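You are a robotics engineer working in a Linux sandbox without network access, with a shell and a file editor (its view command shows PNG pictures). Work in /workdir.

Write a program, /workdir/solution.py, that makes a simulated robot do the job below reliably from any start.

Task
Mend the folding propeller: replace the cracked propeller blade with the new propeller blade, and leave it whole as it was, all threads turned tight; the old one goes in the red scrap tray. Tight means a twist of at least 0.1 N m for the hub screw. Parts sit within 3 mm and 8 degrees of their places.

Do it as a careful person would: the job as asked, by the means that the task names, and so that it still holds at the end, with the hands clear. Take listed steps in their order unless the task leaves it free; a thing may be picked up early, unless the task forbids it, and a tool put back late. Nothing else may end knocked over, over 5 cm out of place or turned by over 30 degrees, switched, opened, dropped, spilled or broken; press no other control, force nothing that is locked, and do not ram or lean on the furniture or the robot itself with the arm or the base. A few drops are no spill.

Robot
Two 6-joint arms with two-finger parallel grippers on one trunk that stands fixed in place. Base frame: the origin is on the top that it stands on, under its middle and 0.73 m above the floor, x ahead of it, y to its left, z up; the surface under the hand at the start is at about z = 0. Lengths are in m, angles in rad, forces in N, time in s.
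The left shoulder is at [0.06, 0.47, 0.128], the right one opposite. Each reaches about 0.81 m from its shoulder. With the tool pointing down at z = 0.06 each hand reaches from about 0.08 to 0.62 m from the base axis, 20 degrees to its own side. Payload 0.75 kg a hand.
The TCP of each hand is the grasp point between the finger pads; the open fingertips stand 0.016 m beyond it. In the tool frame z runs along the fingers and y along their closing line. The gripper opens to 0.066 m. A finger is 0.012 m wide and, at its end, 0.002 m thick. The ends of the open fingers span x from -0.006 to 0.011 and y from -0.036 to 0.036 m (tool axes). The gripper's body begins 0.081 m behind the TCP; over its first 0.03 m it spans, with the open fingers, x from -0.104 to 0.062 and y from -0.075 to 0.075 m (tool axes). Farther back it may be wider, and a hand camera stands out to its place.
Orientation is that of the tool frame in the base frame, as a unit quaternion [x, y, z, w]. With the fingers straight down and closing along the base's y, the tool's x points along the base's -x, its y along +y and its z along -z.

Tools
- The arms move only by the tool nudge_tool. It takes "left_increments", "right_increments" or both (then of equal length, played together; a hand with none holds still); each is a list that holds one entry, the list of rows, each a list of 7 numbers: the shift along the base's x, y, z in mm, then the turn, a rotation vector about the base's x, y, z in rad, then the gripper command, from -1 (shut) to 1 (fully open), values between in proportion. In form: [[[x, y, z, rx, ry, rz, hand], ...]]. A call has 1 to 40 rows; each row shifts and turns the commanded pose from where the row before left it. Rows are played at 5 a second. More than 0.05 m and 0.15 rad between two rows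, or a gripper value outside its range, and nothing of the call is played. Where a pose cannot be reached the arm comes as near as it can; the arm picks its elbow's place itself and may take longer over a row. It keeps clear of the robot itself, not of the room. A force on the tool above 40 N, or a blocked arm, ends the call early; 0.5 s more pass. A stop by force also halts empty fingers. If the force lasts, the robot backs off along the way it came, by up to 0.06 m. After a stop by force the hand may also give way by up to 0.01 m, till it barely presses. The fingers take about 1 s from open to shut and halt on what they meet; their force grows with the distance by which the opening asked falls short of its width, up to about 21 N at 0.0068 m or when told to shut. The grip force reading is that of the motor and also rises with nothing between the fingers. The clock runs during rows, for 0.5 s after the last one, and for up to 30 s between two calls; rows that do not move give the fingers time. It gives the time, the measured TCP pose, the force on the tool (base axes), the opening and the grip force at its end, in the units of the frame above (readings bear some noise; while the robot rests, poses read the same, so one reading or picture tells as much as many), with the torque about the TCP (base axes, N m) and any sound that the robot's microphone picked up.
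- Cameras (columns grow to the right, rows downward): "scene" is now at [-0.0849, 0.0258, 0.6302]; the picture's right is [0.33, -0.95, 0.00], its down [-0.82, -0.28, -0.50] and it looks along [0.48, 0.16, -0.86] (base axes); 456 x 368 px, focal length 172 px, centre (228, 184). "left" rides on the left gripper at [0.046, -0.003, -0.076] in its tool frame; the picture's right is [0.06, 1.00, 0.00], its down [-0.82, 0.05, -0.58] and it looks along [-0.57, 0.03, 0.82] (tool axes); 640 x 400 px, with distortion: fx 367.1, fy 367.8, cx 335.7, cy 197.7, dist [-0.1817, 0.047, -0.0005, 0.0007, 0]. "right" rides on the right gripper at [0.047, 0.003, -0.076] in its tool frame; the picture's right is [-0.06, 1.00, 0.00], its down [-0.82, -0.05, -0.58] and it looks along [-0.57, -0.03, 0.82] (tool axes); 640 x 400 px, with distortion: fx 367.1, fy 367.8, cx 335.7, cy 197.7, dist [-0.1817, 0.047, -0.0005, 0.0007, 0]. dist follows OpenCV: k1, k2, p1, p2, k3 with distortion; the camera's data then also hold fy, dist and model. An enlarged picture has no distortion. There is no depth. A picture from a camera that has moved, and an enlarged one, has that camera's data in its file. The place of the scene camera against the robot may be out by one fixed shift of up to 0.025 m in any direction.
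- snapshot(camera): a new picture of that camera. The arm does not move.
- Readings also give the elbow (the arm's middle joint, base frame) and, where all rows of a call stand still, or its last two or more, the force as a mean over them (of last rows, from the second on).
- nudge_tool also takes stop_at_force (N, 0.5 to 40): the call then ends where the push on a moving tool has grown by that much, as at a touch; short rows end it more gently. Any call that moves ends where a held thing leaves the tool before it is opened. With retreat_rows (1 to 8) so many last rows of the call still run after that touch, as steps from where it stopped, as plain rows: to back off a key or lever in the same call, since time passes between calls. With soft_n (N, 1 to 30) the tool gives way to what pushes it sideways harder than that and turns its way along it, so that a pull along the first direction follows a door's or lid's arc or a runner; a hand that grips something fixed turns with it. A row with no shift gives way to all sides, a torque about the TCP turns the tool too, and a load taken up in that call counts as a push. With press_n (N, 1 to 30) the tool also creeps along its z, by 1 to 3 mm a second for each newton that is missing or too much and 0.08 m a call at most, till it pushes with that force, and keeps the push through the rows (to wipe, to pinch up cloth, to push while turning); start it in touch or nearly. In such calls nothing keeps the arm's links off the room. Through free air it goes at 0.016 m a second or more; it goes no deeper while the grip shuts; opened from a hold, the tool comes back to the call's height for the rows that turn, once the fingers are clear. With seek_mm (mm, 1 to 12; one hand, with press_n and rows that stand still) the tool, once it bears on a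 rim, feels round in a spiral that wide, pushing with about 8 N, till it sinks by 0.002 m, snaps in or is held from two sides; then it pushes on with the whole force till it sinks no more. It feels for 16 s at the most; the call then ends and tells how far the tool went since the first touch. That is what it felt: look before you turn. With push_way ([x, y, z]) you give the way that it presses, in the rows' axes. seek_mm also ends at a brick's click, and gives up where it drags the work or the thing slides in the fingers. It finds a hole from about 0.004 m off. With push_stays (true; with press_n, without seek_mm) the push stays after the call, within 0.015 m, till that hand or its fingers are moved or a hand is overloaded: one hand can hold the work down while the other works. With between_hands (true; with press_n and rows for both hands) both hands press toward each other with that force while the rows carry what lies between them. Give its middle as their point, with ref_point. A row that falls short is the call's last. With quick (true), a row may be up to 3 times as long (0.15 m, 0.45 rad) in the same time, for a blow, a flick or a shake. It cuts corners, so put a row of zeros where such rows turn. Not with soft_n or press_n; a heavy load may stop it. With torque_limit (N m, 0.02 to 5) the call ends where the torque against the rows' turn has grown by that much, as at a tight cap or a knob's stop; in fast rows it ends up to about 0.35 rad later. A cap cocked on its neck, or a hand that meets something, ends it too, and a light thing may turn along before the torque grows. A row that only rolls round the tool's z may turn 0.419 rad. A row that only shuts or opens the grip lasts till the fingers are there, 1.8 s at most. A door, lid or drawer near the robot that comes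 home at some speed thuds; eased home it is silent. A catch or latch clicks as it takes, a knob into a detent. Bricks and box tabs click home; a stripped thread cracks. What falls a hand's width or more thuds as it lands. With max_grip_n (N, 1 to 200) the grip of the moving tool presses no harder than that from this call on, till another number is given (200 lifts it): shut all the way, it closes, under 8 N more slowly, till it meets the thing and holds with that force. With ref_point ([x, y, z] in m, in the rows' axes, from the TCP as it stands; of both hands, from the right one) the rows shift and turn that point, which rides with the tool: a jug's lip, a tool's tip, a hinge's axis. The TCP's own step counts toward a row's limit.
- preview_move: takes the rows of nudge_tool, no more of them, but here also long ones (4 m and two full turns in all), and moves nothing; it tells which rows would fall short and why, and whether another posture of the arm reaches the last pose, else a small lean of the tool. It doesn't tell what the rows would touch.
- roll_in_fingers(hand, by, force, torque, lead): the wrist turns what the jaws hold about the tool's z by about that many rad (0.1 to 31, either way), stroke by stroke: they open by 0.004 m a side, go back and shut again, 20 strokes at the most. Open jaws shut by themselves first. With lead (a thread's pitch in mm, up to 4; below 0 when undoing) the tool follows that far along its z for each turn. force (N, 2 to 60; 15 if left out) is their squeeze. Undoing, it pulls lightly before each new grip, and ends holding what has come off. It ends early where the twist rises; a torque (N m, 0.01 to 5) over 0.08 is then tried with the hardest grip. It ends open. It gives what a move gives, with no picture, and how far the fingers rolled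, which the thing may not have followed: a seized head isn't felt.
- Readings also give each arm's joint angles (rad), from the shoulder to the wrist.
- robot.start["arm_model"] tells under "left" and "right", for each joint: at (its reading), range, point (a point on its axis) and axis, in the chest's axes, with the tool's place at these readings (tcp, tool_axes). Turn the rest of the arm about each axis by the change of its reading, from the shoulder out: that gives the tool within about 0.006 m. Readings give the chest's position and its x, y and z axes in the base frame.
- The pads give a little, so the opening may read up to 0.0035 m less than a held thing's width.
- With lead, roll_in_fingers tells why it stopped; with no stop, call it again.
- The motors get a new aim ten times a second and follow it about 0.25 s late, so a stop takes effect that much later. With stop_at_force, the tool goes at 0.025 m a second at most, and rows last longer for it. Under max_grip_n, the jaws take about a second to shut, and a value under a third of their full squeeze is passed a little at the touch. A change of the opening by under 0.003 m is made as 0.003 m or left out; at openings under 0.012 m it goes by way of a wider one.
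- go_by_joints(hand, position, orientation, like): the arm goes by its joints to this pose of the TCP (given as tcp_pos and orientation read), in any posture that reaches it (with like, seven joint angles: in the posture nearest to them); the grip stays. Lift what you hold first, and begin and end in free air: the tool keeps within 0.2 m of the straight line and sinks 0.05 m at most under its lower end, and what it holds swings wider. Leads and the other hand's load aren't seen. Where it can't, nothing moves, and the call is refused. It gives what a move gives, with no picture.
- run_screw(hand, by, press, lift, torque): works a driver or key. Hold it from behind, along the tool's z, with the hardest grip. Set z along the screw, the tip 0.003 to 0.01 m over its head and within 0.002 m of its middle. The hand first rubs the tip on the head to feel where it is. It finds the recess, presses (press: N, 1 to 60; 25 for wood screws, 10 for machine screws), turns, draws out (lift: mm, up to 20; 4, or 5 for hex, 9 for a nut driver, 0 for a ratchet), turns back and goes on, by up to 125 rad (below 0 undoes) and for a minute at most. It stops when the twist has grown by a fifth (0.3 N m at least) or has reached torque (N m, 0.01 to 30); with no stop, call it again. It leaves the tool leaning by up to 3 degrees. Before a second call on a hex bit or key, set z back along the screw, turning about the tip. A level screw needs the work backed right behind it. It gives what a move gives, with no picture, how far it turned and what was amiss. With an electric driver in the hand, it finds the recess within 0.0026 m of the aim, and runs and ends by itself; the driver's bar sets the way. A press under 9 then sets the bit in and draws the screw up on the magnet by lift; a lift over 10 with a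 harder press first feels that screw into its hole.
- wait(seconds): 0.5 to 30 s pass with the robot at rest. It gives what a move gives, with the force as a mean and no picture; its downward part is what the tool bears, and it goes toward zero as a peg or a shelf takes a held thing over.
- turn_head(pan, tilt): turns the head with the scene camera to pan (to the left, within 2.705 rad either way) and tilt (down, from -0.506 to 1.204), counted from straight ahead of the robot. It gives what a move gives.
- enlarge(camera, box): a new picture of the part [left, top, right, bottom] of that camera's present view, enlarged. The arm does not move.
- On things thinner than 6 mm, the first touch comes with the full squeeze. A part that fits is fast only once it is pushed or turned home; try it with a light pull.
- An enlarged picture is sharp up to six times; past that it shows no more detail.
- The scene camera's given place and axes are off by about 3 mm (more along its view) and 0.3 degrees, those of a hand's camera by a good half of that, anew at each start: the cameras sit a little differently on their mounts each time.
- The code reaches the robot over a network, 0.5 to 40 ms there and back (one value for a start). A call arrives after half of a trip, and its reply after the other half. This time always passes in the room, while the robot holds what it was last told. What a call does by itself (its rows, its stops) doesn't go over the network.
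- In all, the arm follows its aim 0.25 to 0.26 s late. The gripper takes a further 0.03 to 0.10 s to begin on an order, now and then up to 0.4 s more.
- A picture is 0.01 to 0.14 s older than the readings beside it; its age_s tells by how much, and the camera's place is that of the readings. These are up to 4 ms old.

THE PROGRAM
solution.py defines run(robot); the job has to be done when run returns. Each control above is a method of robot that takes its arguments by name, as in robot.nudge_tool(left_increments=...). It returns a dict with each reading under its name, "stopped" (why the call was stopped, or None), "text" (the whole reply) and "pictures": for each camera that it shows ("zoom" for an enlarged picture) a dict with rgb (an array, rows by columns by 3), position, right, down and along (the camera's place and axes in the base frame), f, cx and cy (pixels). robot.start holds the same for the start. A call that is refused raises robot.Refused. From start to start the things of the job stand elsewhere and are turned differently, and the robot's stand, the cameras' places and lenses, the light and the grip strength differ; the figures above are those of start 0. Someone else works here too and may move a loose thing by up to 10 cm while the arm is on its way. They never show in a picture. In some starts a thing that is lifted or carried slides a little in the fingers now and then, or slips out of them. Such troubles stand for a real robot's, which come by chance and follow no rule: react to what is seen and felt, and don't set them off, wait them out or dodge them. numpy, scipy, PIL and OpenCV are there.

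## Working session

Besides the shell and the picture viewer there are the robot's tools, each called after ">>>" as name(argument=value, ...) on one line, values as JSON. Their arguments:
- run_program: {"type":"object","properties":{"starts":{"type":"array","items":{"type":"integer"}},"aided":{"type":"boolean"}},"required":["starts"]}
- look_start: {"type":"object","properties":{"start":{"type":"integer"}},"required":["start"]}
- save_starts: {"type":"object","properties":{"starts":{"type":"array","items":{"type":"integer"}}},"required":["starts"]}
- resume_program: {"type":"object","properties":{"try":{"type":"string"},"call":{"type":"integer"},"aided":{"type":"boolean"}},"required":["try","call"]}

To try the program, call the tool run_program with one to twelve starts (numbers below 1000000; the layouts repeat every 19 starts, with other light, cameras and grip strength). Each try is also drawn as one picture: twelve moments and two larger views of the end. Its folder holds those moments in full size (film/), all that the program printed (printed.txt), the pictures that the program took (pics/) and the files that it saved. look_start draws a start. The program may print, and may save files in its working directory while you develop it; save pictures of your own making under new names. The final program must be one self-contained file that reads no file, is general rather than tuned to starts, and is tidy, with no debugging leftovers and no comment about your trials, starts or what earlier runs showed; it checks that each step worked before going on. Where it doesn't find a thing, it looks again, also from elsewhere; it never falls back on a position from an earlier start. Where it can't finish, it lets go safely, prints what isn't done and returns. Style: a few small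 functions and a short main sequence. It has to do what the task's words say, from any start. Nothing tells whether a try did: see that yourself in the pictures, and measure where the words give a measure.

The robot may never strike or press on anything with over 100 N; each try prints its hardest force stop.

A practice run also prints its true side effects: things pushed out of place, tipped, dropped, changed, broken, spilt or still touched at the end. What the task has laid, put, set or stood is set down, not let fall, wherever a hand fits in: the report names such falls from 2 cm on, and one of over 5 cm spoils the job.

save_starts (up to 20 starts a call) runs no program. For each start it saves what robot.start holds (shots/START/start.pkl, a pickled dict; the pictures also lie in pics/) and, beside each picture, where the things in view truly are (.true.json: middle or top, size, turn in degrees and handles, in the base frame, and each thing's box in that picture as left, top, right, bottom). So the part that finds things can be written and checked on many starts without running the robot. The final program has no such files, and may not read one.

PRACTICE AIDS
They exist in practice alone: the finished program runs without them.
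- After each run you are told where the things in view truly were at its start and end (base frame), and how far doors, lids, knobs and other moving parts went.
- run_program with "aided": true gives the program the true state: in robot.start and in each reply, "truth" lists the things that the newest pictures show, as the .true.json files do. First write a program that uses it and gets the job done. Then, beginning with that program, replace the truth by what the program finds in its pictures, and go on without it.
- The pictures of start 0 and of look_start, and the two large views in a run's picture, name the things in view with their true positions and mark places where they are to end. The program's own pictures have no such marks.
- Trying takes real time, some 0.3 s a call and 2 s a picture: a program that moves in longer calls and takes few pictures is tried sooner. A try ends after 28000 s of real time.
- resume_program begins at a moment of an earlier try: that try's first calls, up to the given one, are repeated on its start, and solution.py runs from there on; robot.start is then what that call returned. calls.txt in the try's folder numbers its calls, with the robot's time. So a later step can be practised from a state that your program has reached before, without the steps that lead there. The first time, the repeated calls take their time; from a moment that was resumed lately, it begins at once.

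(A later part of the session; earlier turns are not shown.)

```bash
cd /workdir; W=150 ./lg 107 117 '^  (s |!!)' | head -80
```

```text
 !! right t55.0 pop
 s -18 -1 out 0.17 h 0.3 sh 0.98 P2 [-0.1 0.7 0.8] [1.2 0.2 0.8] gap 9.4 KEPT T z0 -28 e-1 y0.0 w0.16 L0.69 F1
 s -18 -1 out 0.34 h 0.4 sh 0.95 P0 [-1.1 -1.4 0.1] T z0 32 e-1 y0.0 w0.17 L0.65 F-2
 s -18 -1 out 0.51 h 0.7 sh 1.00 P0 [-0.3 -0.8 0.1] T z0 94 e-0 y0.1 w0.19 L0.63 F0
 s -18 -1 out 0.68 h 0.9 sh 0.97 P0 [ 0.7 -1.1 0.6] T z0 155 e0 y0.1 w0.14 L0.67 F-2
 s -18 -1 out 0.86 h 1.0 sh 0.99 P0 [1.6 0.1 0.1] T z0 -143 e1 y0.1 w0.17 L0.68 F-2
 s 18 -1 out 0.13 h 0.3 sh 1.02 P2 [-0.1 0.6 1.1] [-0.9 0. 1.5] gap 9.4 KEPT T z0 -44 e0 y0.2 w0.21 L0.59 F-2
 s 18 -1 out 0.26 h -0.5 sh 0.97 P2 [0.6 1.3 1.4] [-1.7 0.8 1.3] gap 9.4 KEPT T z0 2 e-0 y0.1 w0.16 L0.59 F-1
 s 18 -1 out 0.39 h -0.5 sh 1.02 P0 [0.5 0.7 1. ] T z0 48 e1 y0.2 w0.22 L0.59 F0
 s 18 -1 out 0.51 h -0.3 sh 0.93 P0 [-0.2 1. 0.4] T z0 93 e-1 y0.2 w0.17 L0.64 F1
 s 18 -1 out 0.64 h -0.3 sh 1.02 P0 [-0.6 0.2 0.3] T z0 139 e0 y0.4 w0.22 L0.62 F-1
 s 18 -1 out 0.76 h -0.2 sh 0.96 P0 [-0.3 -0.1 0.2] T z0 -176 e-1 y0.4 w0.16 L0.64 F-0
 s 18 -1 out 0.89 h -0.0 sh 0.99 P0 [-0.7 0. 0.6] T z0 -132 e1 y0.5 w0.22 L0.61 F1
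 s 18 -1 out 1.01 h 0.1 sh 0.94 P0 [-0.8 -1.1 0.4] T z1 -86 e-1 y0.5 w0.15 L0.62 F-0
 s -18 1 out 0.67 h 1.8 sh 1.04 P0 [-0.6 -0.4 0.1] T z0 152 e0 y-0.5 w0.23 L0.86 F-1
 s -18 1 out 0.50 h 1.9 sh 1.00 P0 [0. 0.6 0.9] T z0 89 e0 y-0.7 w0.20 L0.85 F-2
 s -18 1 out 0.32 h 1.3 sh 1.02 P0 [0. 1. 0.7] T z0 25 e-0 y-0.3 w0.16 L0.86 F-2
 s -18 1 out 0.14 h 0.1 sh 1.01 P3 [0.1 0.8 0.8] [-1. 1.4 0.8] gap 9.6 KEPT T z0 -38 e-1 y0.4 w0.18 L0.81 F-0
 s -18 1 out -0.03 h -0.3 sh 0.99 P3 [0.7 0.5 0.9] [-1.4 0.5 1.2] gap 9.6 KEPT T z0 -101 e-0 y0.6 w0.23 L0.83 F0
 s -18 1 out -0.15 h -0.3 sh 0.67 P3 [0.9 0.8 0.4] [-0.3 1.1 0.3] gap 9.4 KEPT T z0 -145 e1 y0.5 w0.19 L0.84 F-1
 !! right t261.6 stopped in row 5 (right hand): the held thing left the tool; the commanded pose is now the measured one 
 s -18 1 out -0.14 h -0.3 sh -0.01 P3 [ 0.2 -0.2 0.3] [-2.7 -6.1 0.9] gap 0.0 lost T z0 -144 e1 y0.5 w0.19 L0.85 F-1
 s -18 1 out -0.19 h -0.3 sh 0.24 P5 [0.7 1. 0.4] [-0.1 2.6 1.3] gap 9.1 KEPT T z0 -157 e-1 y0.5 w0.16 L0.85 F0
 s -18 1 out -0.19 h -0.5 sh 0.02 P7 [ 0.1 -0.1 0.4] [-3.5 -4. 1.2] gap 4.8 lost T z0 -158 e-1 y0.7 w0.18 L0.84 F-2
 s -18 1 out -0.23 h -0.3 sh 0.24 P7 [0.1 0.7 1. ] [-0.4 1.6 0.7] gap 9.4 KEPT T z0 -172 e-2 y0.6 w0.20 L0.85 F-2
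 s -18 1 out -0.24 h -0.3 sh 0.06 P7 [-0. -0.5 0.5] [-3.4 -2.6 1.1] gap 7.0 lost T z0 -177 e-1 y0.6 w0.20 L0.83 F-3
 s -18 1 out -0.25 h -0.3 sh 0.06 P7 [ 0.2 -0.1 0.4] [-2.7 -2.1 1.3] gap 7.7 lost T z0 179 e-1 y0.7 w0.22 L0.83 F-1
 s -18 1 out -0.26 h -0.5 sh 0.01 P7 [ 0.1 -0.3 0.6] [-2.2 -2.3 1.4] gap 8.2 lost T z0 178 e-1 y0.6 w0.23 L0.84 F-1
 s -18 1 out -0.27 h -0.3 sh 0.05 P7 [-0.1 0.6 0.7] [-0.4 2. 1.6] gap 9.1 KEPT T z0 175 e-1 y0.6 w0.22 L0.83 F-2
 s 18 1 out 0.87 h 1.3 sh 1.05 P0 [0.2 1. 1.2] T z0 -134 e-1 y0.5 w0.19 L0.72 F-2
 s 18 1 out 0.74 h 1.2 sh 1.04 P0 [ 0.2 0.7 -0.1] T z0 178 e-1 y0.6 w0.18 L0.64 F-1
 s 18 1 out 0.60 h 1.0 sh 1.09 P0 [ 0.3 0.8 -0.2] T z0 125 e1 y0.6 w0.17 L0.72 F-1
 s 18 1 out 0.47 h 1.0 sh 0.97 P0 [0.4 0.2 0.2] T z0 82 e-1 y0.6 w0.19 L0.66 F-0
 s 18 1 out 0.36 h 0.7 sh 0.91 P0 [-0.1 -1.2 0.5] T z0 37 e2 y0.6 w0.19 L0.70 F-1
 s 18 1 out 0.22 h 0.7 sh 1.04 P3 [0.6 0.8 0.7] [0.9 0.9 0.1] gap 9.1 KEPT T z0 -8 e-1 y0.6 w0.20 L0.67 F0
 s 18 1 out 0.08 h 0.4 sh 1.09 P3 [1.2 1.2 0.6] [-0.1 0.7 -0. ] gap 9.4 KEPT T z0 -59 e-0 y0.6 w0.20 L0.68 F-1
 s 18 1 out 0.09 h 0.6 sh -0.01 P3 [0.2 1. 0.2] [-4.1 4.6 0.6] gap 0.0 lost T z0 -60 e1 y0.6 w0.20 L0.63 F-0
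 !! right t436.3 stopped in row 3 (right hand): the held thing left the tool; the commanded pose is now the measured one 
 s 18 1 out 0.07 h 0.6 sh 0.15 P5 [0.1 0.5 0.8] [-4.9 4.8 0.8] gap 0.0 lost T z0 -66 e0 y0.6 w0.18 L0.66 F-2
 s 18 1 out 0.08 h 0.4 sh -0.07 P7 [1.1 1. 0.8] [-3.9 4.6 0.8] gap 0.0 lost T z0 -63 e0 y0.5 w0.18 L0.69 F-2
 s 18 1 out -0.03 h 0.6 sh 0.81 P7 [0.4 0.4 0.7] [0.5 1.6 0.8] gap 9.0 KEPT T z0 -100 e-0 y0.6 w0.18 L0.61 F0
 s 18 1 out -0.14 h 0.4 sh 0.88 P3 [-0.4 -0.2 0.6] [ 0.3 -0.6 0.6] gap 9.4 KEPT T z0 -143 e2 y0.6 w0.18 L0.71 F-1
 !! right t493.5 stopped in row 5 (right hand): the held thing left the tool; the commanded pose is now the measured one 
 s 18 1 out -0.15 h 0.4 sh 0.04 P3 [0.7 0.5 1. ] [1. 4.8 1.5] gap 0.0 lost T z0 -143 e-0 y0.5 w0.19 L0.65 F1
 !! right t520.9 stopped in row 5 (right hand): the held thing left the tool; the commanded pose is now the measured one 
 s 18 1 out -0.15 h 0.6 sh -0.00 P5 [-0.2 0.6 -0.2] [-2.9 5.4 0.1] gap 0.0 lost T z0 -143 e-0 y0.7 w0.21 L0.69 F-0
 !! right t546.4 stopped in row 4 (right hand): the held thing left the tool; the commanded pose is now the measured one 
 s 18 1 out -0.15 h 0.6 sh -0.00 P7 [0.4 1. 1.1] [-3.6 5.5 0.5] gap 0.0 lost T z0 -143 e0 y0.6 w0.21 L0.69 F0
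 !! right t576.6 stopped in row 2 (right hand): the held thing left the tool; the commanded pose is now the measured one 
 s 18 1 out -0.14 h 0.7 sh -0.02 P7 [0.7 1.4 0.2] [-3.3 4.9 0.9] gap 0.0 lost T z0 -143 e1 y0.7 w0.20 L0.70 F-2
 !! right t602.7 stopped in row 5 (right hand): the held thing left the tool; the commanded pose is now the measured one 
 s 18 1 out -0.15 h 0.6 sh 0.03 P7 [ 0. -0. 0.2] [0.8 5.4 1.4] gap 0.0 lost T z0 -144 e1 y0.6 w0.21 L0.65 F0
 !! right t631.7 stopped in row 5 (right hand): the held thing left the tool; the commanded pose is now the measured one 
 s 18 1 out -0.15 h 0.7 sh -0.01 P7 [0.3 0.3 0.7] [-3.3 4.4 0.8] gap 0.0 lost T z0 -144 e1 y0.6 w0.20 L0.70 F2
 !! right t656.8 stopped in row 5 (right hand): the held thing left the tool; the commanded pose is now the measured one 
 s 18 1 out -0.15 h 0.7 sh -0.01 P7 [ 0.6 -0.5 0.6] [-0.8 5.7 1.2] gap 0.0 lost T z0 -143 e1 y0.6 w0.20 L0.72 F-1
 !! right t681.6 stopped in row 5 (right hand): the held thing left the tool; the commanded pose is now the measured one 
 s 18 1 out -0.15 h 0.9 sh -0.00 P7 [1.4 0.7 0.1] [-1.7 5.7 0.5] gap 0.0 lost T z0 -143 e1 y0.6 w0.19 L0.67 F-1
 !! right t710.4 stopped in row 5 (right hand): the held thing left the tool; the commanded pose is now the measured one 
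 s 18 1 out -0.17 h 0.9 sh 0.19 P7 [ 0.1 -0.4 0.9] [1.5 5.3 1.9] gap 0.0 lost T z0 -151 e0 y0.6 w0.20 L0.65 F1
 !! right t740.6 stopped in row 5 (right hand): the held thing left the tool; the commanded pose is now the measured one 
 s 18 1 out -0.17 h 1.0 sh -0.01 P7 [-0.3 0.1 0.6] [-2.6 5.1 1.1] gap 0.0 lost T z0 -151 e1 y0.6 w0.20 L0.69 F-2
 !! right t766.5 stopped in row 5 (right hand): the held thing left the tool; the commanded pose is now the measured one 
 s 18 1 out -0.17 h 0.9 sh -0.01 P7 [0.3 0.2 0.7] [-2.8 5.2 0.7] gap 0.0 lost T z0 -151 e1 y0.6 w0.19 L0.69 F-1
 s 18 1 out -0.17 h 1.0 sh 0.00 P7 [0.1 0.8 0.5] [-4.5 4.9 0.5] gap 0.0 lost T z0 -151 e1 y0.6 w0.19 L0.65 F-1
 !! right t803.5 stopped in row 4 (right hand): the held thing left the tool; the commanded pose is now the measured one 
 s 18 1 out -0.17 h 1.0 sh -0.00 P7 [0.1 0. 1.1] [-4.6 4.7 0.8] gap 0.0 lost T z0 -151 e1 y0.5 w0.20 L0.71 F-0
 !! right t832.0 stopped in row 5 (right hand): the held thing left the tool; the commanded pose is now the measured one 
 s 18 1 out -0.17 h 1.0 sh 0.00 P7 [0.1 0.6 0.8] [-2.2 5.6 0.9] gap 0.0 lost T z0 -150 e-0 y0.7 w0.19 L0.73 F-3
 s 18 1 out -0.17 h 1.0 sh 0.00 P7 [0.4 0.6 1.4] [-2.8 3.9 1. ] gap 0.0 lost T z0 -150 e-0 y0.5 w0.21 L0.66 F0
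 !! right t868.8 stopped in row 5 (right hand): the held thing left the tool; the commanded pose is now the measured one 
 s 18 1 out -0.17 h 0.9 sh -0.02 P7 [-0.1 0.4 0.8] [-3.7 4.4 1.2] gap 0.0 lost T z0 -150 e1 y0.5 w0.20 L0.72 F0
 !! right t893.3 stopped in row 3 (right hand): the held thing left the tool; the commanded pose is now the measured one 
 s 18 1 out -0.16 h 0.9 sh -0.01 P7 [1. 0.2 0.2] [-4.1 4.8 0.9] gap 0.0 lost T z0 -150 e1 y0.6 w0.21 L0.71 F0
 s 18 1 out -0.16 h 1.0 sh -0.01 P7 [1. 0.8 0.9] [-4.7 4.7 1.7] gap 0.0 lost T z0 -149 e1 y0.5 w0.20 L0.70 F-4
 !! right t926.4 stopped in row 4 (right hand): the held thing left the tool; the commanded pose is now the measured one 
 s 18 1 out -0.16 h 0.9 sh -0.03 P7 [0.2 0.4 1.2] [-3.5 5.4 1.3] gap 0.0 lost T z0 -148 e1 y0.6 w0.17 L0.72 F-2
 s 18 1 out -0.16 h 0.9 sh 0.01 P7 [0. 1. 0.6] [-4.1 4.6 0.4] gap 0.0 lost T z0 -148 e0 y0.5 w0.21 L0.67 F-1
 s 18 1 out -0.16 h 1.0 sh 0.00 P7 [0.8 1.6 0.4] [-3.2 5.3 1.2] gap 0.0 lost T z0 -148 e0 y0.5 w0.20 L0.71 F-4
 s 18 1 out -0.16 h 0.9 sh -0.00 P7 [0.3 1.2 0.7] [-2.2 5.3 0.5] gap 0.0 lost T z0 -148 e0 y0.5 w0.20 L0.68 F-3
```

```bash
cd /workdir; cat job.py
```

```text
# ---------------------------------------------------------------- the bench

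SAFE_Z = 155
PARKED = dict(left=down(300, 330, 220, -.5), right=down(300, -330, 220, .5))
TABLE_MIDDLE = np.array([250, -30, 0])
HAND_BODY = grid((-104, 62), (-75, 75), [-81])


class Grip:
    """The tool's pose on a thing, the thing's width there, and the lift that takes it off its peg."""

    def __init__(self, place, width, lift=25):
        self.pose, self.width, self.lift = place, width, lift


class Screw:
    """A hub screw: its x on the plate, the turns that it is out from its seat and the angle of its cross."""

    def __init__(self, x):
        self.x, self.out, self.angle, self.likeness = x, 0., None, 1.


def pinch(x, height, width, yaw=0, pitch=0, lift=25):
    """A grip by the place and the height of the fingertips."""
    return Grip(down(x, 0, height + 6 * abs(np.sin(pitch)), yaw, pitch) @ pose((0, 0, -16)), width, lift)


LEANS = [*product((0, .25, -.25, .45, -.45), (0, .35, -.35)), *product((.6, -.6), (0, .35, -.35)),
         *product((.45, -.45, .6, -.6), (.55, -.55))]
BLADE_GRIPS = [pinch(0, 3, 24, flip + skew, pitch) for pitch, skew in LEANS for flip in (0, np.pi)]
EDGE_GRIPS = {side: [pinch(x, -2.5, width, flip, pitch) for pitch in (0, .25, .45, -.25, .6, -.45) for flip in (0, np.pi)]
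              for side, x, width in ((1, 104, 28), (-1, 70, 33))}
PLATE_GRIPS = [pinch(1.5, 6, 15, 0, pitch, 40) for pitch in (0, -.2, -.35)]
CAP_GRIPS = [pinch(0, 17, 27.5, yaw, lift=45) for yaw in np.radians([15, -45, 75])]
RING_GRIP = BLADE_GRIPS[0]


class Bench:
    """The robot's parts and the things of the job."""

    def __init__(self, robot):
        self.robot, self.belief = robot, Belief()
        self.arms = self.left, self.right = [Arm(robot, self.belief, side) for side in ('left', 'right')]
        self.head = Head(robot, self.belief)
        self.jig = Body(self.belief, 'propeller jig', BASE + moved(CAP_SEAT, CAP), JIG_MARKS)
        self.tray = Body(self.belief, 'scrap tray', TRAY, TRAY_MARKS)
        self.block = Body(self.belief, 'screw block', BLOCK, BLOCK_MARKS)
        self.cap = Body(self.belief, 'spinner cap', CAP, CAP_MARKS, CAP_SEAT, CAP_GRIPS)
        self.plate = Body(self.belief, 'hub plate', PLATE, PLATE_MARKS, PLATE_SEAT, PLATE_GRIPS, PLATE_RESTS)
        self.new = Body(self.belief, 'new blade', BLADE, BLADE_MARKS, BLADE_SEAT, BLADE_GRIPS, BLADE_RESTS, NEW_HINTS)
        self.old = Body(self.belief, 'cracked blade', BLADE, BLADE_MARKS, BLADE_SEAT, BLADE_GRIPS, BLADE_RESTS, OLD_HINTS)
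        self.parts, self.screws = [self.cap, self.plate, self.old, self.new], [Screw(-18), Screw(18)]
        for thing in (self.jig, self.tray, self.new):
            thing.local = pose(TABLE_MIDDLE)

    def uprights(self):
        """What stands up from the jig's base, as convex hulls; nothing before the jig has been found."""
        seats = [OTHER_SEAT] + [BLADE_SEAT] * (self.jig in (self.old.parent, self.new.parent))
        hulls = UPRIGHTS + [apply(seat, BLADE_BOX) for seat in seats]
        return [apply(self.jig.pose, hull) for hull in hulls if self.jig.found]

    def obstacles(self):
        return np.vstack([*self.uprights(), apply(self.tray.pose, TRAY_RIM)])

    def holder(self, thing):
        return thing.parent if thing.parent in self.arms and thing.parent.gap > 4 else None


def overhead(T):
    return above(T, max(SAFE_Z - T[2, 3], 0))


def rise(arm):
    if arm.pose[2, 3] < SAFE_Z - 15:
        arm.go(overhead(arm.pose))
    if arm.lost:
        arm.sync()


def travel(arm, T):
    """Takes the hand over everything on the bench to above a pose."""
    rise(arm)
    arm.swing(overhead(T))


def park(*arms):
    for arm in arms:
        if norm(minus(arm.pose, PARKED[arm.side])[:3]) > 40:
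            travel(arm, PARKED[arm.side])


# ---------------------------------------------------------------- finding things

def calibrate_fingers(arm):
    """Finds where the camera sits relative to the fingertips, by each finger and then by both."""
    fingers = Body(arm.belief, 'fingers', [(finger(arm.gap, side, 50), 'dark') for side in (-1, 1)])
    fingers.put(pose(), np.zeros(6), arm)
    arm.eye.put(arm.eye.local, (2, 2, 3, .003, .003, .003), arm)
    view = arm.look(apply(arm.pose, (2, 0, 14)), 105, past_fingers=False)
    for outline in fingers.outlines:
        fit(view, fingers, [outline], .5)
    if not fit(view, fingers, least=.7):
        raise Mishap(f'the {arm.side} fingers do not show clearly')


def screw_rise(bench, screw):
    """How far a screw's head stands above the plate."""
    plate = bench.plate
    return np.clip(screw.out if plate.parent is bench.jig else 0 if plate.parent else 7 - plate.pose[2, 3], 0, 7)


def outlines_of(bench, thing):
    """The edges by which a thing is known where it is now."""
    if thing is bench.plate:
        return PLATE + [moved(pose((screw.x, 0, 4 + screw_rise(bench, screw))), SCREW)[0] for screw in bench.screws]
    return LOOSE_BLADE if thing.outlines is BLADE and not thing.parent and thing.pose[2, 3] < 40 else thing.outlines


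def colour_share(view, points, colour):
    """The share of these points, as far as they show, that have a colour."""
    u = view.project(points)
    u = u[view.shows(u)]
    return map_coordinates(view.colours[colour], [u[:, 1], u[:, 0]], order=1).mean() if len(u) > 2 else 1


def agreement(view, thing):
    """How well a picture shows a thing's colours: those of its two main marks and, on the table, those round it."""
    shares = [colour_share(view, apply(thing.pose, points), colour) for points, colour in thing.marks]
    print('  agree', thing.name, np.round(shares, 2))  #D
    return min(*shares[:2], 1 if thing.parent else np.mean(shares[2:] or 1))


def sight(bench, arm, thing, point=None, width=None, least=.25):
    """Measures a thing by a hand's camera; tells whether it is there, as far as the camera can see."""
    view = arm.look(point, width)
    if not width and sum(len(view.outline(hull)[1]) for hull, _ in placed(thing, thing.outlines)) < 30:
        return True
    return fit(view, thing, outlines_of(bench, thing), least) and agreement(view, thing) > .5


def table_view(bench):
    return bench.head.look(TABLE_MIDDLE, 900).without(bench.uprights())


def overview(bench):
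    park(*bench.arms)
    return table_view(bench)


def views_round(bench, point):
    """Pictures of the table near a point: by the head, then by each hand from several sides."""
    yield overview(bench)
    for arm in bench.arms[::-1]:
        for yaw in (2.4, 1.6, .8, 0, -.8, -1.6, -2.4):
            ways = [flat(*point[:2], 0, yaw) @ down(-45, 0, z) for z in (260, 220, 180)]
            ways = [T for T in ways if arm.plan(T) is not None]
            if ways and not any(arm is thing.parent for thing in bench.parts):
                arm.opening = FULL_OPEN
                travel(arm, ways[0])
                yield arm.look().frozen()
        park(arm)
    yield overview(bench)


def propped(view, part):
    """Whether a loose part may rest on something else than the bare mat."""
    return colour_share(view, apply(part.pose, np.vstack([p for p, _ in part.marks[2:]])), 'mat') < .92


def middle_of(thing):
    return apply(thing.pose, BLADE_MIDDLE if thing.outlines is BLADE else (0, 0, 0))


def twins(bench, thing):
    """The other blades, which might be taken for this one."""
    others = [blade.pose for blade in (bench.old, bench.new) if blade.found and blade is not thing]
    return [apply(T, BLADE_BOX) for T in (*others, bench.jig.pose @ OTHER_SEAT) if thing.outlines is BLADE]


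def headings(bench, thing):
    return [yaw_of(thing.pose)] if thing in (bench.cap, bench.plate) else np.arange(-np.pi, np.pi, .04)


def locate(bench, thing, view):
    """Searches one picture for a thing that lies in plain sight; tells whether it is there."""
    place, score = find([view.without(twins(bench, thing))], [*thing.marks, *thing.hints], thing.pose[:2, 3], 370,
                        headings(bench, thing))
    print('locate', thing.name, '%.2f' % score, pr(minus(place, np.eye(4)))); save(view, name='locate', pts=apply(place, np.vstack([p for p, _ in thing.marks])))  #D
    if score < (.85 if thing.fallen else .6):
        return False
    thing.put(place, lying(10, .06))
    if thing.grips and propped(view, thing):
        print('propped')  #D
        thing.put(above(place, 5), (10, 10, 7, .06, .08, .06))
    close = bench.head.look(place[:3, 3], 400).without(bench.uprights() * (thing is not bench.jig))
    fit(close, thing, PLATE if thing is bench.plate else outlines_of(bench, thing), .25)
    return True


def locate_hidden(bench, thing, views):
    """Searches pictures from several sides for a thing that may be half hidden or lean; tells whether it is there."""
    views = [view.without(twins(bench, thing) or bench.uprights()) for view in views]
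    dump_views(bench, thing, views)  #D
    place, score = find(views, [*thing.marks, *thing.hints], middle_of(thing), 240, headings(bench, thing), thing.rests, 3)
    print('leaning', thing.name, len(views), '%.2f' % score, apply(place, BLADE_MIDDLE if thing.hints else (0, 0, 0)).round(), 'yaw %.0f slope %.0f' % (np.degrees(yaw_of(place)), np.degrees(np.arcsin(place[2, 0]))))  #D
    if score > .3:
        thing.put(place, (4, 4, 4, .1, .05, .05))
    return score > .3


def on_hub(bench, part):
    """Whether a part lies on the hub; a blade may lie beside its pin."""
    seat, is_blade = bench.jig.pose @ part.seat, part.outlines is BLADE
    travel(bench.right, seat @ part.grips[0].pose)
    view = bench.right.look() if is_blade else bench.right.look(seat[:3, 3], 110)
    if part is bench.plate and fit(view, bench.jig, [OTHER_RING], .5):
        return False
    was = part.pose
    for aside in (0, 10, -10, 19, -19) if is_blade else [0]:
        part.put(part.seat @ flat(0, aside, 0, -aside / 140), (3, 3, 4, .08, .08, .06), bench.jig)
        if fit(view, part, least=.45) and agreement(view, part) > .5:
            return True
    part.put(was, np.zeros(6))
    return False


def search(bench, thing):
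    """Finds a thing on the hub or on the table, round where it last was."""
    if thing.parent and on_hub(bench, thing):
        return
    views = views_round(bench, middle_of(thing))
    first = next(views)
    if not (locate(bench, thing, first) or locate_hidden(bench, thing, [first, *views])):
        raise Failure(f'the {thing.name} was not found')


def head_likeness(view, centres):
    """How much each point is like the middle of a screw's top, whose face ends in two circular edges."""
    level = view.circles(centres, (2.7, 4.1, 3, 4.4), 64)
    across, middle = level[:, 2:] - level[:, :2], level[:, 2:] + level[:, :2]
    along = .45 * (np.roll(middle, 1, 2) - np.roll(middle, -1, 2))
    return (across ** 2 / (across ** 2 + along ** 2 + .04 ** 2)).mean((1, 2))


def orient_plate(bench):
    """Finds by its screws how the plate is turned."""
    plate, arm = bench.plate, bench.right
    lookouts = (down(*plate.pose[:2, 3], SAFE_Z, yaw_of(plate.pose) + turn) @ pose((30, 0, 0)) for turn in (0, -1, 1, -2))
    travel(arm, next((T for T in lookouts if arm.plan(T) is not None), PARKED['right']))
    fit(arm.look(plate.pose[:3, 3], 170), plate, least=.2)
    view = arm.look(apply(plate.pose, (0, 0, 8)), 80)
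    fit(view, plate, least=.2)
    tops = lathe(product(np.arange(16.5, 19.6, .3), (7.7, 11, 14.5)), n=360)
    likeness = head_likeness(view, apply(plate.pose, tops)).reshape(-1, 360).max(0)
    likeness = (likeness + np.roll(maximum_filter1d(likeness, 9, mode='wrap'), 180)) / 2
    turn = wrap(2 * np.radians(likeness.argmax())) / 2
    print('orient %.0f %.2f' % (np.degrees(turn), likeness.max()))  #D
    if likeness.max() < .35:
        raise Failure('the screws are no longer in the hub plate')
    if not can_take(bench, arm, (plate.pose @ flat(0, 0, 0, turn))[None], PLATE_GRIPS[0]):
        turn += np.pi
    plate.put(plate.local @ flat(0, 0, 0, turn), (1, 1, .5, .003, .003, .05), plate.parent)


def crack_contrast(bench, blade):
    """How much thin bright lines stand out on a blade."""
    view = bench.head.look(apply(blade, (90, 0, 0)), 200)
    ridges = cv2.morphologyEx(view.channels['light'], cv2.MORPH_TOPHAT, np.ones((9, 9)))
    u = view.project(apply(blade, grid(np.r_[60:125], np.r_[-8:9], [4])))
    return np.percentile(map_coordinates(ridges, [u[:, 1], u[:, 0]], order=1), 96)


def survey(bench, jig):
    """Finds the jig, with the cracked blade on its -y side, and the loose things; measures the arms against the jig."""
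    for arm in bench.arms:
        calibrate_fingers(arm)
    for thing in (jig, bench.tray, bench.new):
        search(bench, thing)
    cracks = [crack_contrast(bench, jig.pose @ flat(0, 0, 0, turn) @ BLADE_SEAT) for turn in (0, np.pi)]
    print('cracks', np.round(cracks, 2))  #D
    if cracks[1] > cracks[0]:
        jig.put(jig.pose @ flat(0, 0, 0, np.pi), lying(15, .02))
    hub = jig.pose[:2, 3]
    for arm, places in ((bench.left, [(230, 130), (300, 170)]), (bench.right, hub - [(90, 110), (45, 0), (30, 60)])):
        for place in places:
            travel(arm, down(*place, 165, np.arctan2(*(hub - place)[::-1])))
            fit(arm.look(), jig, least=.25)
        park(arm)
    bench.cap.put(CAP_SEAT, np.zeros(6), jig)
    bench.plate.put(PLATE_SEAT, (.1, .1, .1, 0, 0, .01), jig)
    bench.old.put(BLADE_SEAT, (.4, .4, .2, .003, .003, .015), jig)


# ---------------------------------------------------------------- choosing places and grips

def clearance(bench, cell=2):
    """A function that tells how far points of the table now are from anything that is not bare mat."""
    xs, ys = np.arange(-100, 600, cell), np.arange(-520, 520, cell)
    bare = cv2.medianBlur((chart([overview(bench)], xs, ys, 0)('mat') > .55).astype(np.uint8), 3)
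    room = cv2.distanceTransform(np.pad(bare, 1), cv2.DIST_L2, 5)[1:-1, 1:-1] * cell
    return lambda p: map_coordinates(room, [(p[..., 0] - xs[0]) / cell, (p[..., 1] - ys[0]) / cell], order=1)


def hand_hits(T, points):
    x, y, z = apply(inv(T), points).T
    body = (z < -75) & (x > -110) & (x < 70) & (np.abs(y) < 82)
    camera = (z < -55) & (x > 15) & (x < 75) & (np.abs(y) < 30)
    fingers = (z < 16) & (np.abs(x - 3) < 17 - .3 * z) & (np.abs(y) < 32 - .4 * z)
    return np.any(body | camera | fingers)


def workable(bench, arm, places, grip, margin=1.):
    """Those places of a thing at which the arm can come down with this grip."""
    obstacles = bench.obstacles()
    for place in places[arm.may_reach(places @ grip.pose)]:
        T = place @ grip.pose
        clear = place[2, 3] > 50 or not hand_hits(T, obstacles)
        if clear and arm.plan(T, margin=margin) is not None and arm.plan(overhead(T), T, margin=.5) is not None:
            yield place


def can_take(bench, arm, places, grip, margin=1.):
    return next(workable(bench, arm, places, grip, margin), None) is not None


def parking_spots(bench, part):
    """Bare places for a round part, the best first: in easy reach of the right arm, out of the way of the blades."""
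< truncated lines 330-578 >
...ying(4, .03))
            if fit(arm.look(apply(blade.pose, (50, 0, 0)), 230).without(bench.uprights()), blade, LOOSE_BLADE, .25):
                level = blade.pose
                blade.put(level @ pose(turn=(-.04, 0, 0)), (1, 1, 1.5, .3, .02, 0))
                view = arm.look(apply(level, (0, 0, 8)), 70).without(bench.uprights())
                seen, roll = fit(view, blade, RING_FACE, .6), blade.pose[2, 1]
                blade.put(level, lying(2, .02))
                dump_side(view, blade, angle, roll, seen)  #D
                if seen:
                    yield roll


def face_up(bench, blade):
    """Lays a fallen blade on the bare mat with its right side up; upside down it rests rolled by 5 degrees."""
    if blade.parent or abs(blade.pose[2, 3]) > 2 or propped(overview(bench), blade):
        put_aside(bench, blade)
    for _ in range(8):
        rolls = list(islice(ring_rolls(bench, blade), 3))
        print('rolls', np.degrees(rolls).round(1), st('propeller blade', True, 'scene')[1:])  #D
        if rolls and np.median(rolls) > -.036:
            blade.fallen = False
            return
        if not (rolls and shift_on_edge(bench, blade, -1)):
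            put_aside(bench, blade)
    raise Failure(f'the {blade.name} does not turn over')


def bring_to(bench, blade, takers):
    """Passes a blade over the table until one of these arms can have it with its grip."""
    any_grip = [(arm, grip) for grip in BLADE_GRIPS for arm in dict(takers)]
    for _ in range(7):
        if any(way in takers for way in ways_to_take(bench, blade, 1)):
            return
        if not (hand_over(bench, blade, takers) or hand_over(bench, blade, any_grip) or shift_on_edge(bench, blade)):
            break
    raise Failure(f'the {blade.name} cannot be brought into reach')


def watch_hub(bench, part):
    """Measures a held part and the hub under it in one picture; tells whether both show."""
    arm, jig = bench.right, bench.jig
    depth, width, hub = (55, 110, toned(MOTOR, 'not_blue')) if part is bench.cap else (70, 95, BARE_HUB)
    view = arm.look(apply(jig.pose, (0, 0, depth)), width)
    shows = fit(view, part, BLADE[:2] if part is bench.new else outlines_of(bench, part), .25)
    view = view.without(hull for hull, _ in placed(part, part.outlines))
    if fit(view, jig, hub, .3):
        return shows
    bench.belief.fade(arm.slot[6:], 1, 2 * FLEX_SIGMA)
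    return fit(view, jig, hub, .2) and shows


def line_up(bench, part, hand):
    """Brings a held part to a pose just over its peg, and a blade's tip over its fork; tells whether all is in sight."""
    examine(bench, part)
    watch_hub(bench, part)
    bench.right.go(hand(), 5)
    check_hold(bench, part)
    part.put(part.local, (.3, .1, .3, .003, .015, .005), bench.right)
    under_tip = part is bench.new and watch_tip(part)
    if under_tip:
        fit(under_tip, bench.jig, FORK, .3)
    return watch_hub(bench, part)


def mount(bench, part, entry, catch, push, aim=(0, 0), attempts=9):
    """Lowers a held part over its peg and pushes it home.

    It meets the peg at the entry's height above its seat, and is on it once it has sunk to the catch's.
    The cap slides in the fingers under the push, so its snap tells that it is home.
    """
    arm, seat = bench.right, lambda: flat(*aim) @ bench.jig.pose @ part.seat
    hand, height = lambda up: above(seat(), up) @ inv(part.local), lambda: (part.pose - seat())[2, 3]
    tell = lambda tag: print(tag, pr(minus(part.pose, seat())), arm.reply['right_wrist_force'], st(part.name[-5:], True)[-2:])  #D
    travel(arm, hand(entry + 20))
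    arm.go(hand(entry + 20))
    arm.heard = ''
    for attempt in range(attempts):
        if not line_up(bench, part, lambda: hand(entry + 5)):
            continue
        aside = .35 * np.sqrt(attempt) * np.array([-np.sin(2.4 * attempt - 2.4), -np.cos(2.4 * attempt - 2.4)])
        arm.trim(flat(*aside) @ hand(entry + 3), .9, part.local[:3, 3])
        arm.press(above(arm.pose, entry - 7 - height()))
        arm.wiggle()
        tell('in')  #D
        if height() < catch:
            arm.press(above(arm.pose, -push - height()), 3)
            tell('seated')  #D
            if 'snap' in arm.heard if part is bench.cap else height() < 3 and norm((part.pose - seat())[:2, 3]) < 4:
                break
        arm.go(above(arm.pose, entry + 5 - height()), 5)
    else:
        put_aside(bench, part)
        raise Mishap(f'the {part.name} does not go onto the hub in this grip')
    arm.press(arm.pose)
    arm.jaws(part.grip.width + 10)
    part.put(part.seat, (.4, .4, .3, .003, .003, .03), bench.jig)
    arm.go(above(arm.pose, 30), 5)
    if not sight(bench, arm, part, apply(part.pose, (0, 0, 8)), 100):
        raise Mishap(f'the {part.name} does not sit on the hub')
    tell('left')  #D


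# ---------------------------------------------------------------- the screws

SWEEP, SCREW_GAP, HEAD_GAP = .55, 18, 9.8
THREAD, PAST_SEAT = 6., .06  # in turns, of 1 mm each


def screw_grip(bench, screw, height, roll=0):
    """The tool's pose round a screw's head, with the fingertips so high above the plate."""
    return bench.plate.pose @ down(screw.x, 0, 19.2 + height, np.pi * (screw.x > 0)) @ pose((1.5, 0, 0), (0, 0, roll))


def stroke_ends(bench, screw, way):
    """The tool's roll at the start and the end of a stroke: the boss and the wrist's range limit it."""
    arm = bench.right
    room = arm.limits[5] + [.06, -.06] - arm.plan(screw_grip(bench, screw, 0), margin=-1)[5]
    return np.clip([-SWEEP, SWEEP], *room)[::way]


def watch_screw(bench, screw):
    """Measures the angle of a screw's cross; gives roughly how far its head stands above the plate."""
    plate = bench.plate
    view = bench.right.look(apply(plate.pose, (.7 * screw.x, 0, 8)), 60)
    LOUD[0] = 0  #D
    fit(view, plate, least=.2)
    LOUD[0] = 1  #D
    centres = grid([screw.x], np.arange(-1.5, 1.6, .1), np.arange(6, 16.5, .15))
    likeness = head_likeness(view, apply(plate.pose, centres))
    best = centres[likeness.argmax()]
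    notches, face = view.circles(apply(plate.pose, best), (3.1, 3.7), 120)[0]
    wave = np.tanh(np.abs(notches - face) / .25) @ np.exp(4j * np.arange(120) * np.pi / 60)
    screw.angle, screw.likeness = np.angle(wave) / 4, .6 * screw.likeness + .4 * likeness.max()
    dump(bench, view, screw.x, best, wave); TRUE[0] += ' L%.2f' % likeness.max()  #D
    return best[2] - 8


def reach_screw(bench, screw, way):
    """Brings the open fingers down round a screw's head."""
    arm = bench.right
    hand = lambda extra, roll=0: screw_grip(bench, screw, max(screw.out - 2, .5) + extra, roll)
    arm.jaws(SCREW_GAP)
    travel(arm, hand(0))
    fit(arm.look(), bench.jig, BASE + moved(PLATE_SEAT, PLATE), .25)
    for extra in (24, 11):
        arm.go(hand(extra))
        sight(bench, arm, bench.plate, apply(bench.plate.pose, (0, 0, 10)), 75)
    arm.go(hand(1), 4)
    arm.trim(hand(1))
    arm.go(hand(1, stroke_ends(bench, screw, way)[0]))
    watch_screw(bench, screw)


def light_stroke(bench, screw, first, last):
    """Shuts the fingers on a screw's head, rolls them, opens them and rolls back; tells whether that went through."""
    arm, start = bench.right, screw_grip(bench, screw, max(screw.out - 2, .7), first)
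    if norm(minus(start, arm.pose) * [1, 1, .7, 20, 20, 20]) > 1:
        arm.go(start)
    INFO[0] = str(minus(arm.pose, start)[:3].round(1))  #D
    return not arm.roll((0, 0), (last - first, 0), (0, 0), (0, SCREW_GAP), (first - last, SCREW_GAP), (0, SCREW_GAP), rate=.4)


def hard_stroke(bench, screw, first, last, press):
    """The same with the fingertips bearing on the plate, which gives more twist; tells whether they kept the head."""
    arm, start = bench.right, screw_grip(bench, screw, 3, first)
    arm.trim(start, 1.5, tries=2)
    arm.press(above(arm.pose, start[2, 3] - arm.pose[2, 3] - 3 - press), 25)
    was = minus(arm.pose, start)[:3] + (0, 0, 3)  #D
    stop = arm.roll((0, 0), (last - first, 0), (0, 0), rate=.4)
    kept = not stop and abs(arm.gap - HEAD_GAP) < 1.5 and norm((arm.pose - screw_grip(bench, screw, 0, last))[:2, 3]) < 4
    INFO[0] = '%s %s gap %.1f %s' % (was.round(1), minus(arm.pose, screw_grip(bench, screw, 0, last))[:3].round(1), arm.gap, 'KEPT' if kept else 'lost')  #D
    arm.jaws(SCREW_GAP)
    arm.press(above(arm.pose, 4), 25)
    arm.go(start)
    return kept


def stroke(bench, screw, way, press=0):
    """Rolls a screw's head once, clockwise if the way is 1; tells whether it was held and whether it followed."""
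    before, (first, last) = screw.angle, stroke_ends(bench, screw, way)
    held = hard_stroke(bench, screw, first, last, press) if press else light_stroke(bench, screw, first, last)
    if bench.right.lost:
        reach_screw(bench, screw, way)
    height, sweep = watch_screw(bench, screw), abs(last - first)
    turned = .55 * sweep + wrap(4 * (way * (before - screw.angle) - .55 * sweep)) / 4
    screw.out -= way * turned / (2 * np.pi)
    screw.out += np.clip(np.clip(screw.out, height - 2.2, height + 2.2) - screw.out, -.2, .2)
    print('  s', screw.x, way, 'out %.2f h %.1f sh %.2f' % (screw.out, height, turned / sweep), 'P%g' % press, INFO[0], TRUE[0], 'F%.0f' % bench.right.reply['right_wrist_force'][2])  #D
    return held, turned > .3 * sweep


def undo(bench, screw):
    """Runs a screw out of its thread; it stays standing in the plate."""
    screw.out, stalls = min(screw.out, THREAD - .7), 0
    reach_screw(bench, screw, -1)
    for _ in range(100):
        stiff = screw.out < .15 or stalls > 0 and screw.out < 2
        _, followed = stroke(bench, screw, -1, stiff * min(3 + 2 * stalls, 9))
        stalls = 0 if followed else stalls + 1
        if screw.out > THREAD + .35:
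            return
    raise Failure('a hub screw does not come out')


def tighten(bench, screw):
    """Runs a screw down and on past its seat, until the fingers slip round it however hard they bear on the plate."""
    stalls = slips = 0
    reach_screw(bench, screw, 1)
    for _ in range(100):
        press = (screw.out < .45 or stalls > 0) * min(3 + 2 * stalls, 7)
        held, followed = stroke(bench, screw, 1, press)
        stalls, slips = (0, 0) if followed or screw.out > 2.5 else (stalls + 1, slips + (held and press > 0))
        if screw.likeness < .42:
            raise Failure('a hub screw is not in its hole')
        if slips >= (3 if screw.out < -PAST_SEAT else 5):
            return
    raise Failure('a hub screw does not go in')


# ---------------------------------------------------------------- the steps

def remove_cap(bench, cap):
    if cap.parent:
        put_aside(bench, cap)


def remove_plate(bench, plate):
    if plate.parent is bench.jig:
        for screw in bench.screws:
            undo(bench, screw)
    if plate.parent:
        put_aside(bench, plate)


def in_tray(bench):
    place, score = find([bench.head.look(bench.tray.pose[:3, 3], 320)], SCRAP_MARKS, bench.tray.pose[:3, 3], 110)
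    print('in tray %.2f' % score, pr(minus(place, np.eye(4))))  #D
    return score > .64 and norm(apply(inv(bench.tray.pose) @ place, (78, 0, 0))) < 35


def scrap(bench, blade):
    search(bench, bench.tray)
    if not in_tray(bench):
        bring_to(bench, blade, [(arm, grip) for grip, arm in product(BLADE_GRIPS, bench.arms)
                                if can_take(bench, arm, tray_spots(bench), grip)])
        carry(bench, blade, tray_spots(bench), bench.tray)
    park(*bench.arms)
    if not in_tray(bench):
        raise Mishap(f'the {blade.name} is not in the tray')


def fit_blade(bench, blade):
    for _ in range(2):
        if blade.fallen and not bench.holder(blade):
            face_up(bench, blade)
        bring_to(bench, blade, [(bench.right, RING_GRIP)])
    take(bench, bench.right, blade, RING_GRIP)
    mount(bench, blade, entry=9.7, catch=5.2, push=2, aim=(0, -.7))


def fetch(bench, part):
    """Takes the plate or the cap with a grip that also serves at the hub."""
    for arm, grip in ways_to_take(bench, part, 1):
        if can_take(bench, arm, (bench.jig.pose @ part.seat)[None], grip):
            return take(bench, arm, part, grip)
    raise Failure(f'the {part.name} is out of reach')


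def fit_plate(bench, plate):
    fetch(bench, plate)
    for screw in bench.screws:
        screw.out = THREAD
    mount(bench, plate, entry=27, catch=22.5, push=2)


def tighten_screws(bench, _):
    for screw in bench.screws:
        tighten(bench, screw)


def fit_cap(bench, cap):
    fetch(bench, cap)
    mount(bench, cap, entry=10, catch=8.5, push=14, attempts=2)


def recover(bench, thing):
    """Takes the hands out of the way and finds the thing again, unless it is still held."""
    for arm in bench.arms:
        arm.take(bench.robot.wait(seconds=1))
    if thing.parent in bench.arms and not bench.holder(thing):
        thing.put(inv(bench.jig.pose) @ thing.pose, np.zeros(6), bench.jig)
    park(*bench.arms)
    if not bench.holder(thing) and not (thing is bench.old and in_tray(bench)):
        bench.right.opening, thing.fallen = FULL_OPEN, thing.fallen or bool(thing.parent)
        search(bench, thing)
        if thing is bench.plate and all(screw.out > THREAD - .1 for screw in bench.screws):
            orient_plate(bench)


def persist(bench, step, thing, tries=6):
    for attempt in range(tries):
        try:
            if attempt:
                recover(bench, thing)
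            return step(bench, thing)
        except Mishap as mishap:
            print(f'Trying again: {mishap}')
            report(bench)  #D
    raise Failure('it went wrong too often')


def let_go(bench):
    """Puts down whatever is still held and takes the hands clear."""
    try:
        for thing in bench.parts:
            if bench.holder(thing):
                put_aside(bench, thing)
        park(*bench.arms)
    except (Failure, bench.robot.Refused) as failure:
        print(f'The hands could not be cleared: {failure}')


STEPS = [('find the parts', survey, 'jig'),
         ('take the spinner cap off', remove_cap, 'cap'),
         ('undo the screws and take the hub plate off', remove_plate, 'plate'),
         ('put the cracked blade in the scrap tray', scrap, 'old'),
         ('set the new blade on its pin', fit_blade, 'new'),
         ('put the hub plate back', fit_plate, 'plate'),
         ('turn the screws tight', tighten_screws, 'plate'),
         ('push the spinner cap on', fit_cap, 'cap')]


def run(robot):
    robot = Spy(robot)  #D
    bench, todo = Bench(robot), list(STEPS)
    try:
        while todo:
            _, step, part = todo[0]
            stage(bench, step.__name__)  #D
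            persist(bench, step, getattr(bench, part))
            todo.pop(0)
    except (Failure, robot.Refused) as failure:
        print(f'Stopped, as {failure}. Not done: ' + '; '.join(name for name, _, _ in todo))
    let_go(bench)
    stage(bench, 'end')  #D
```

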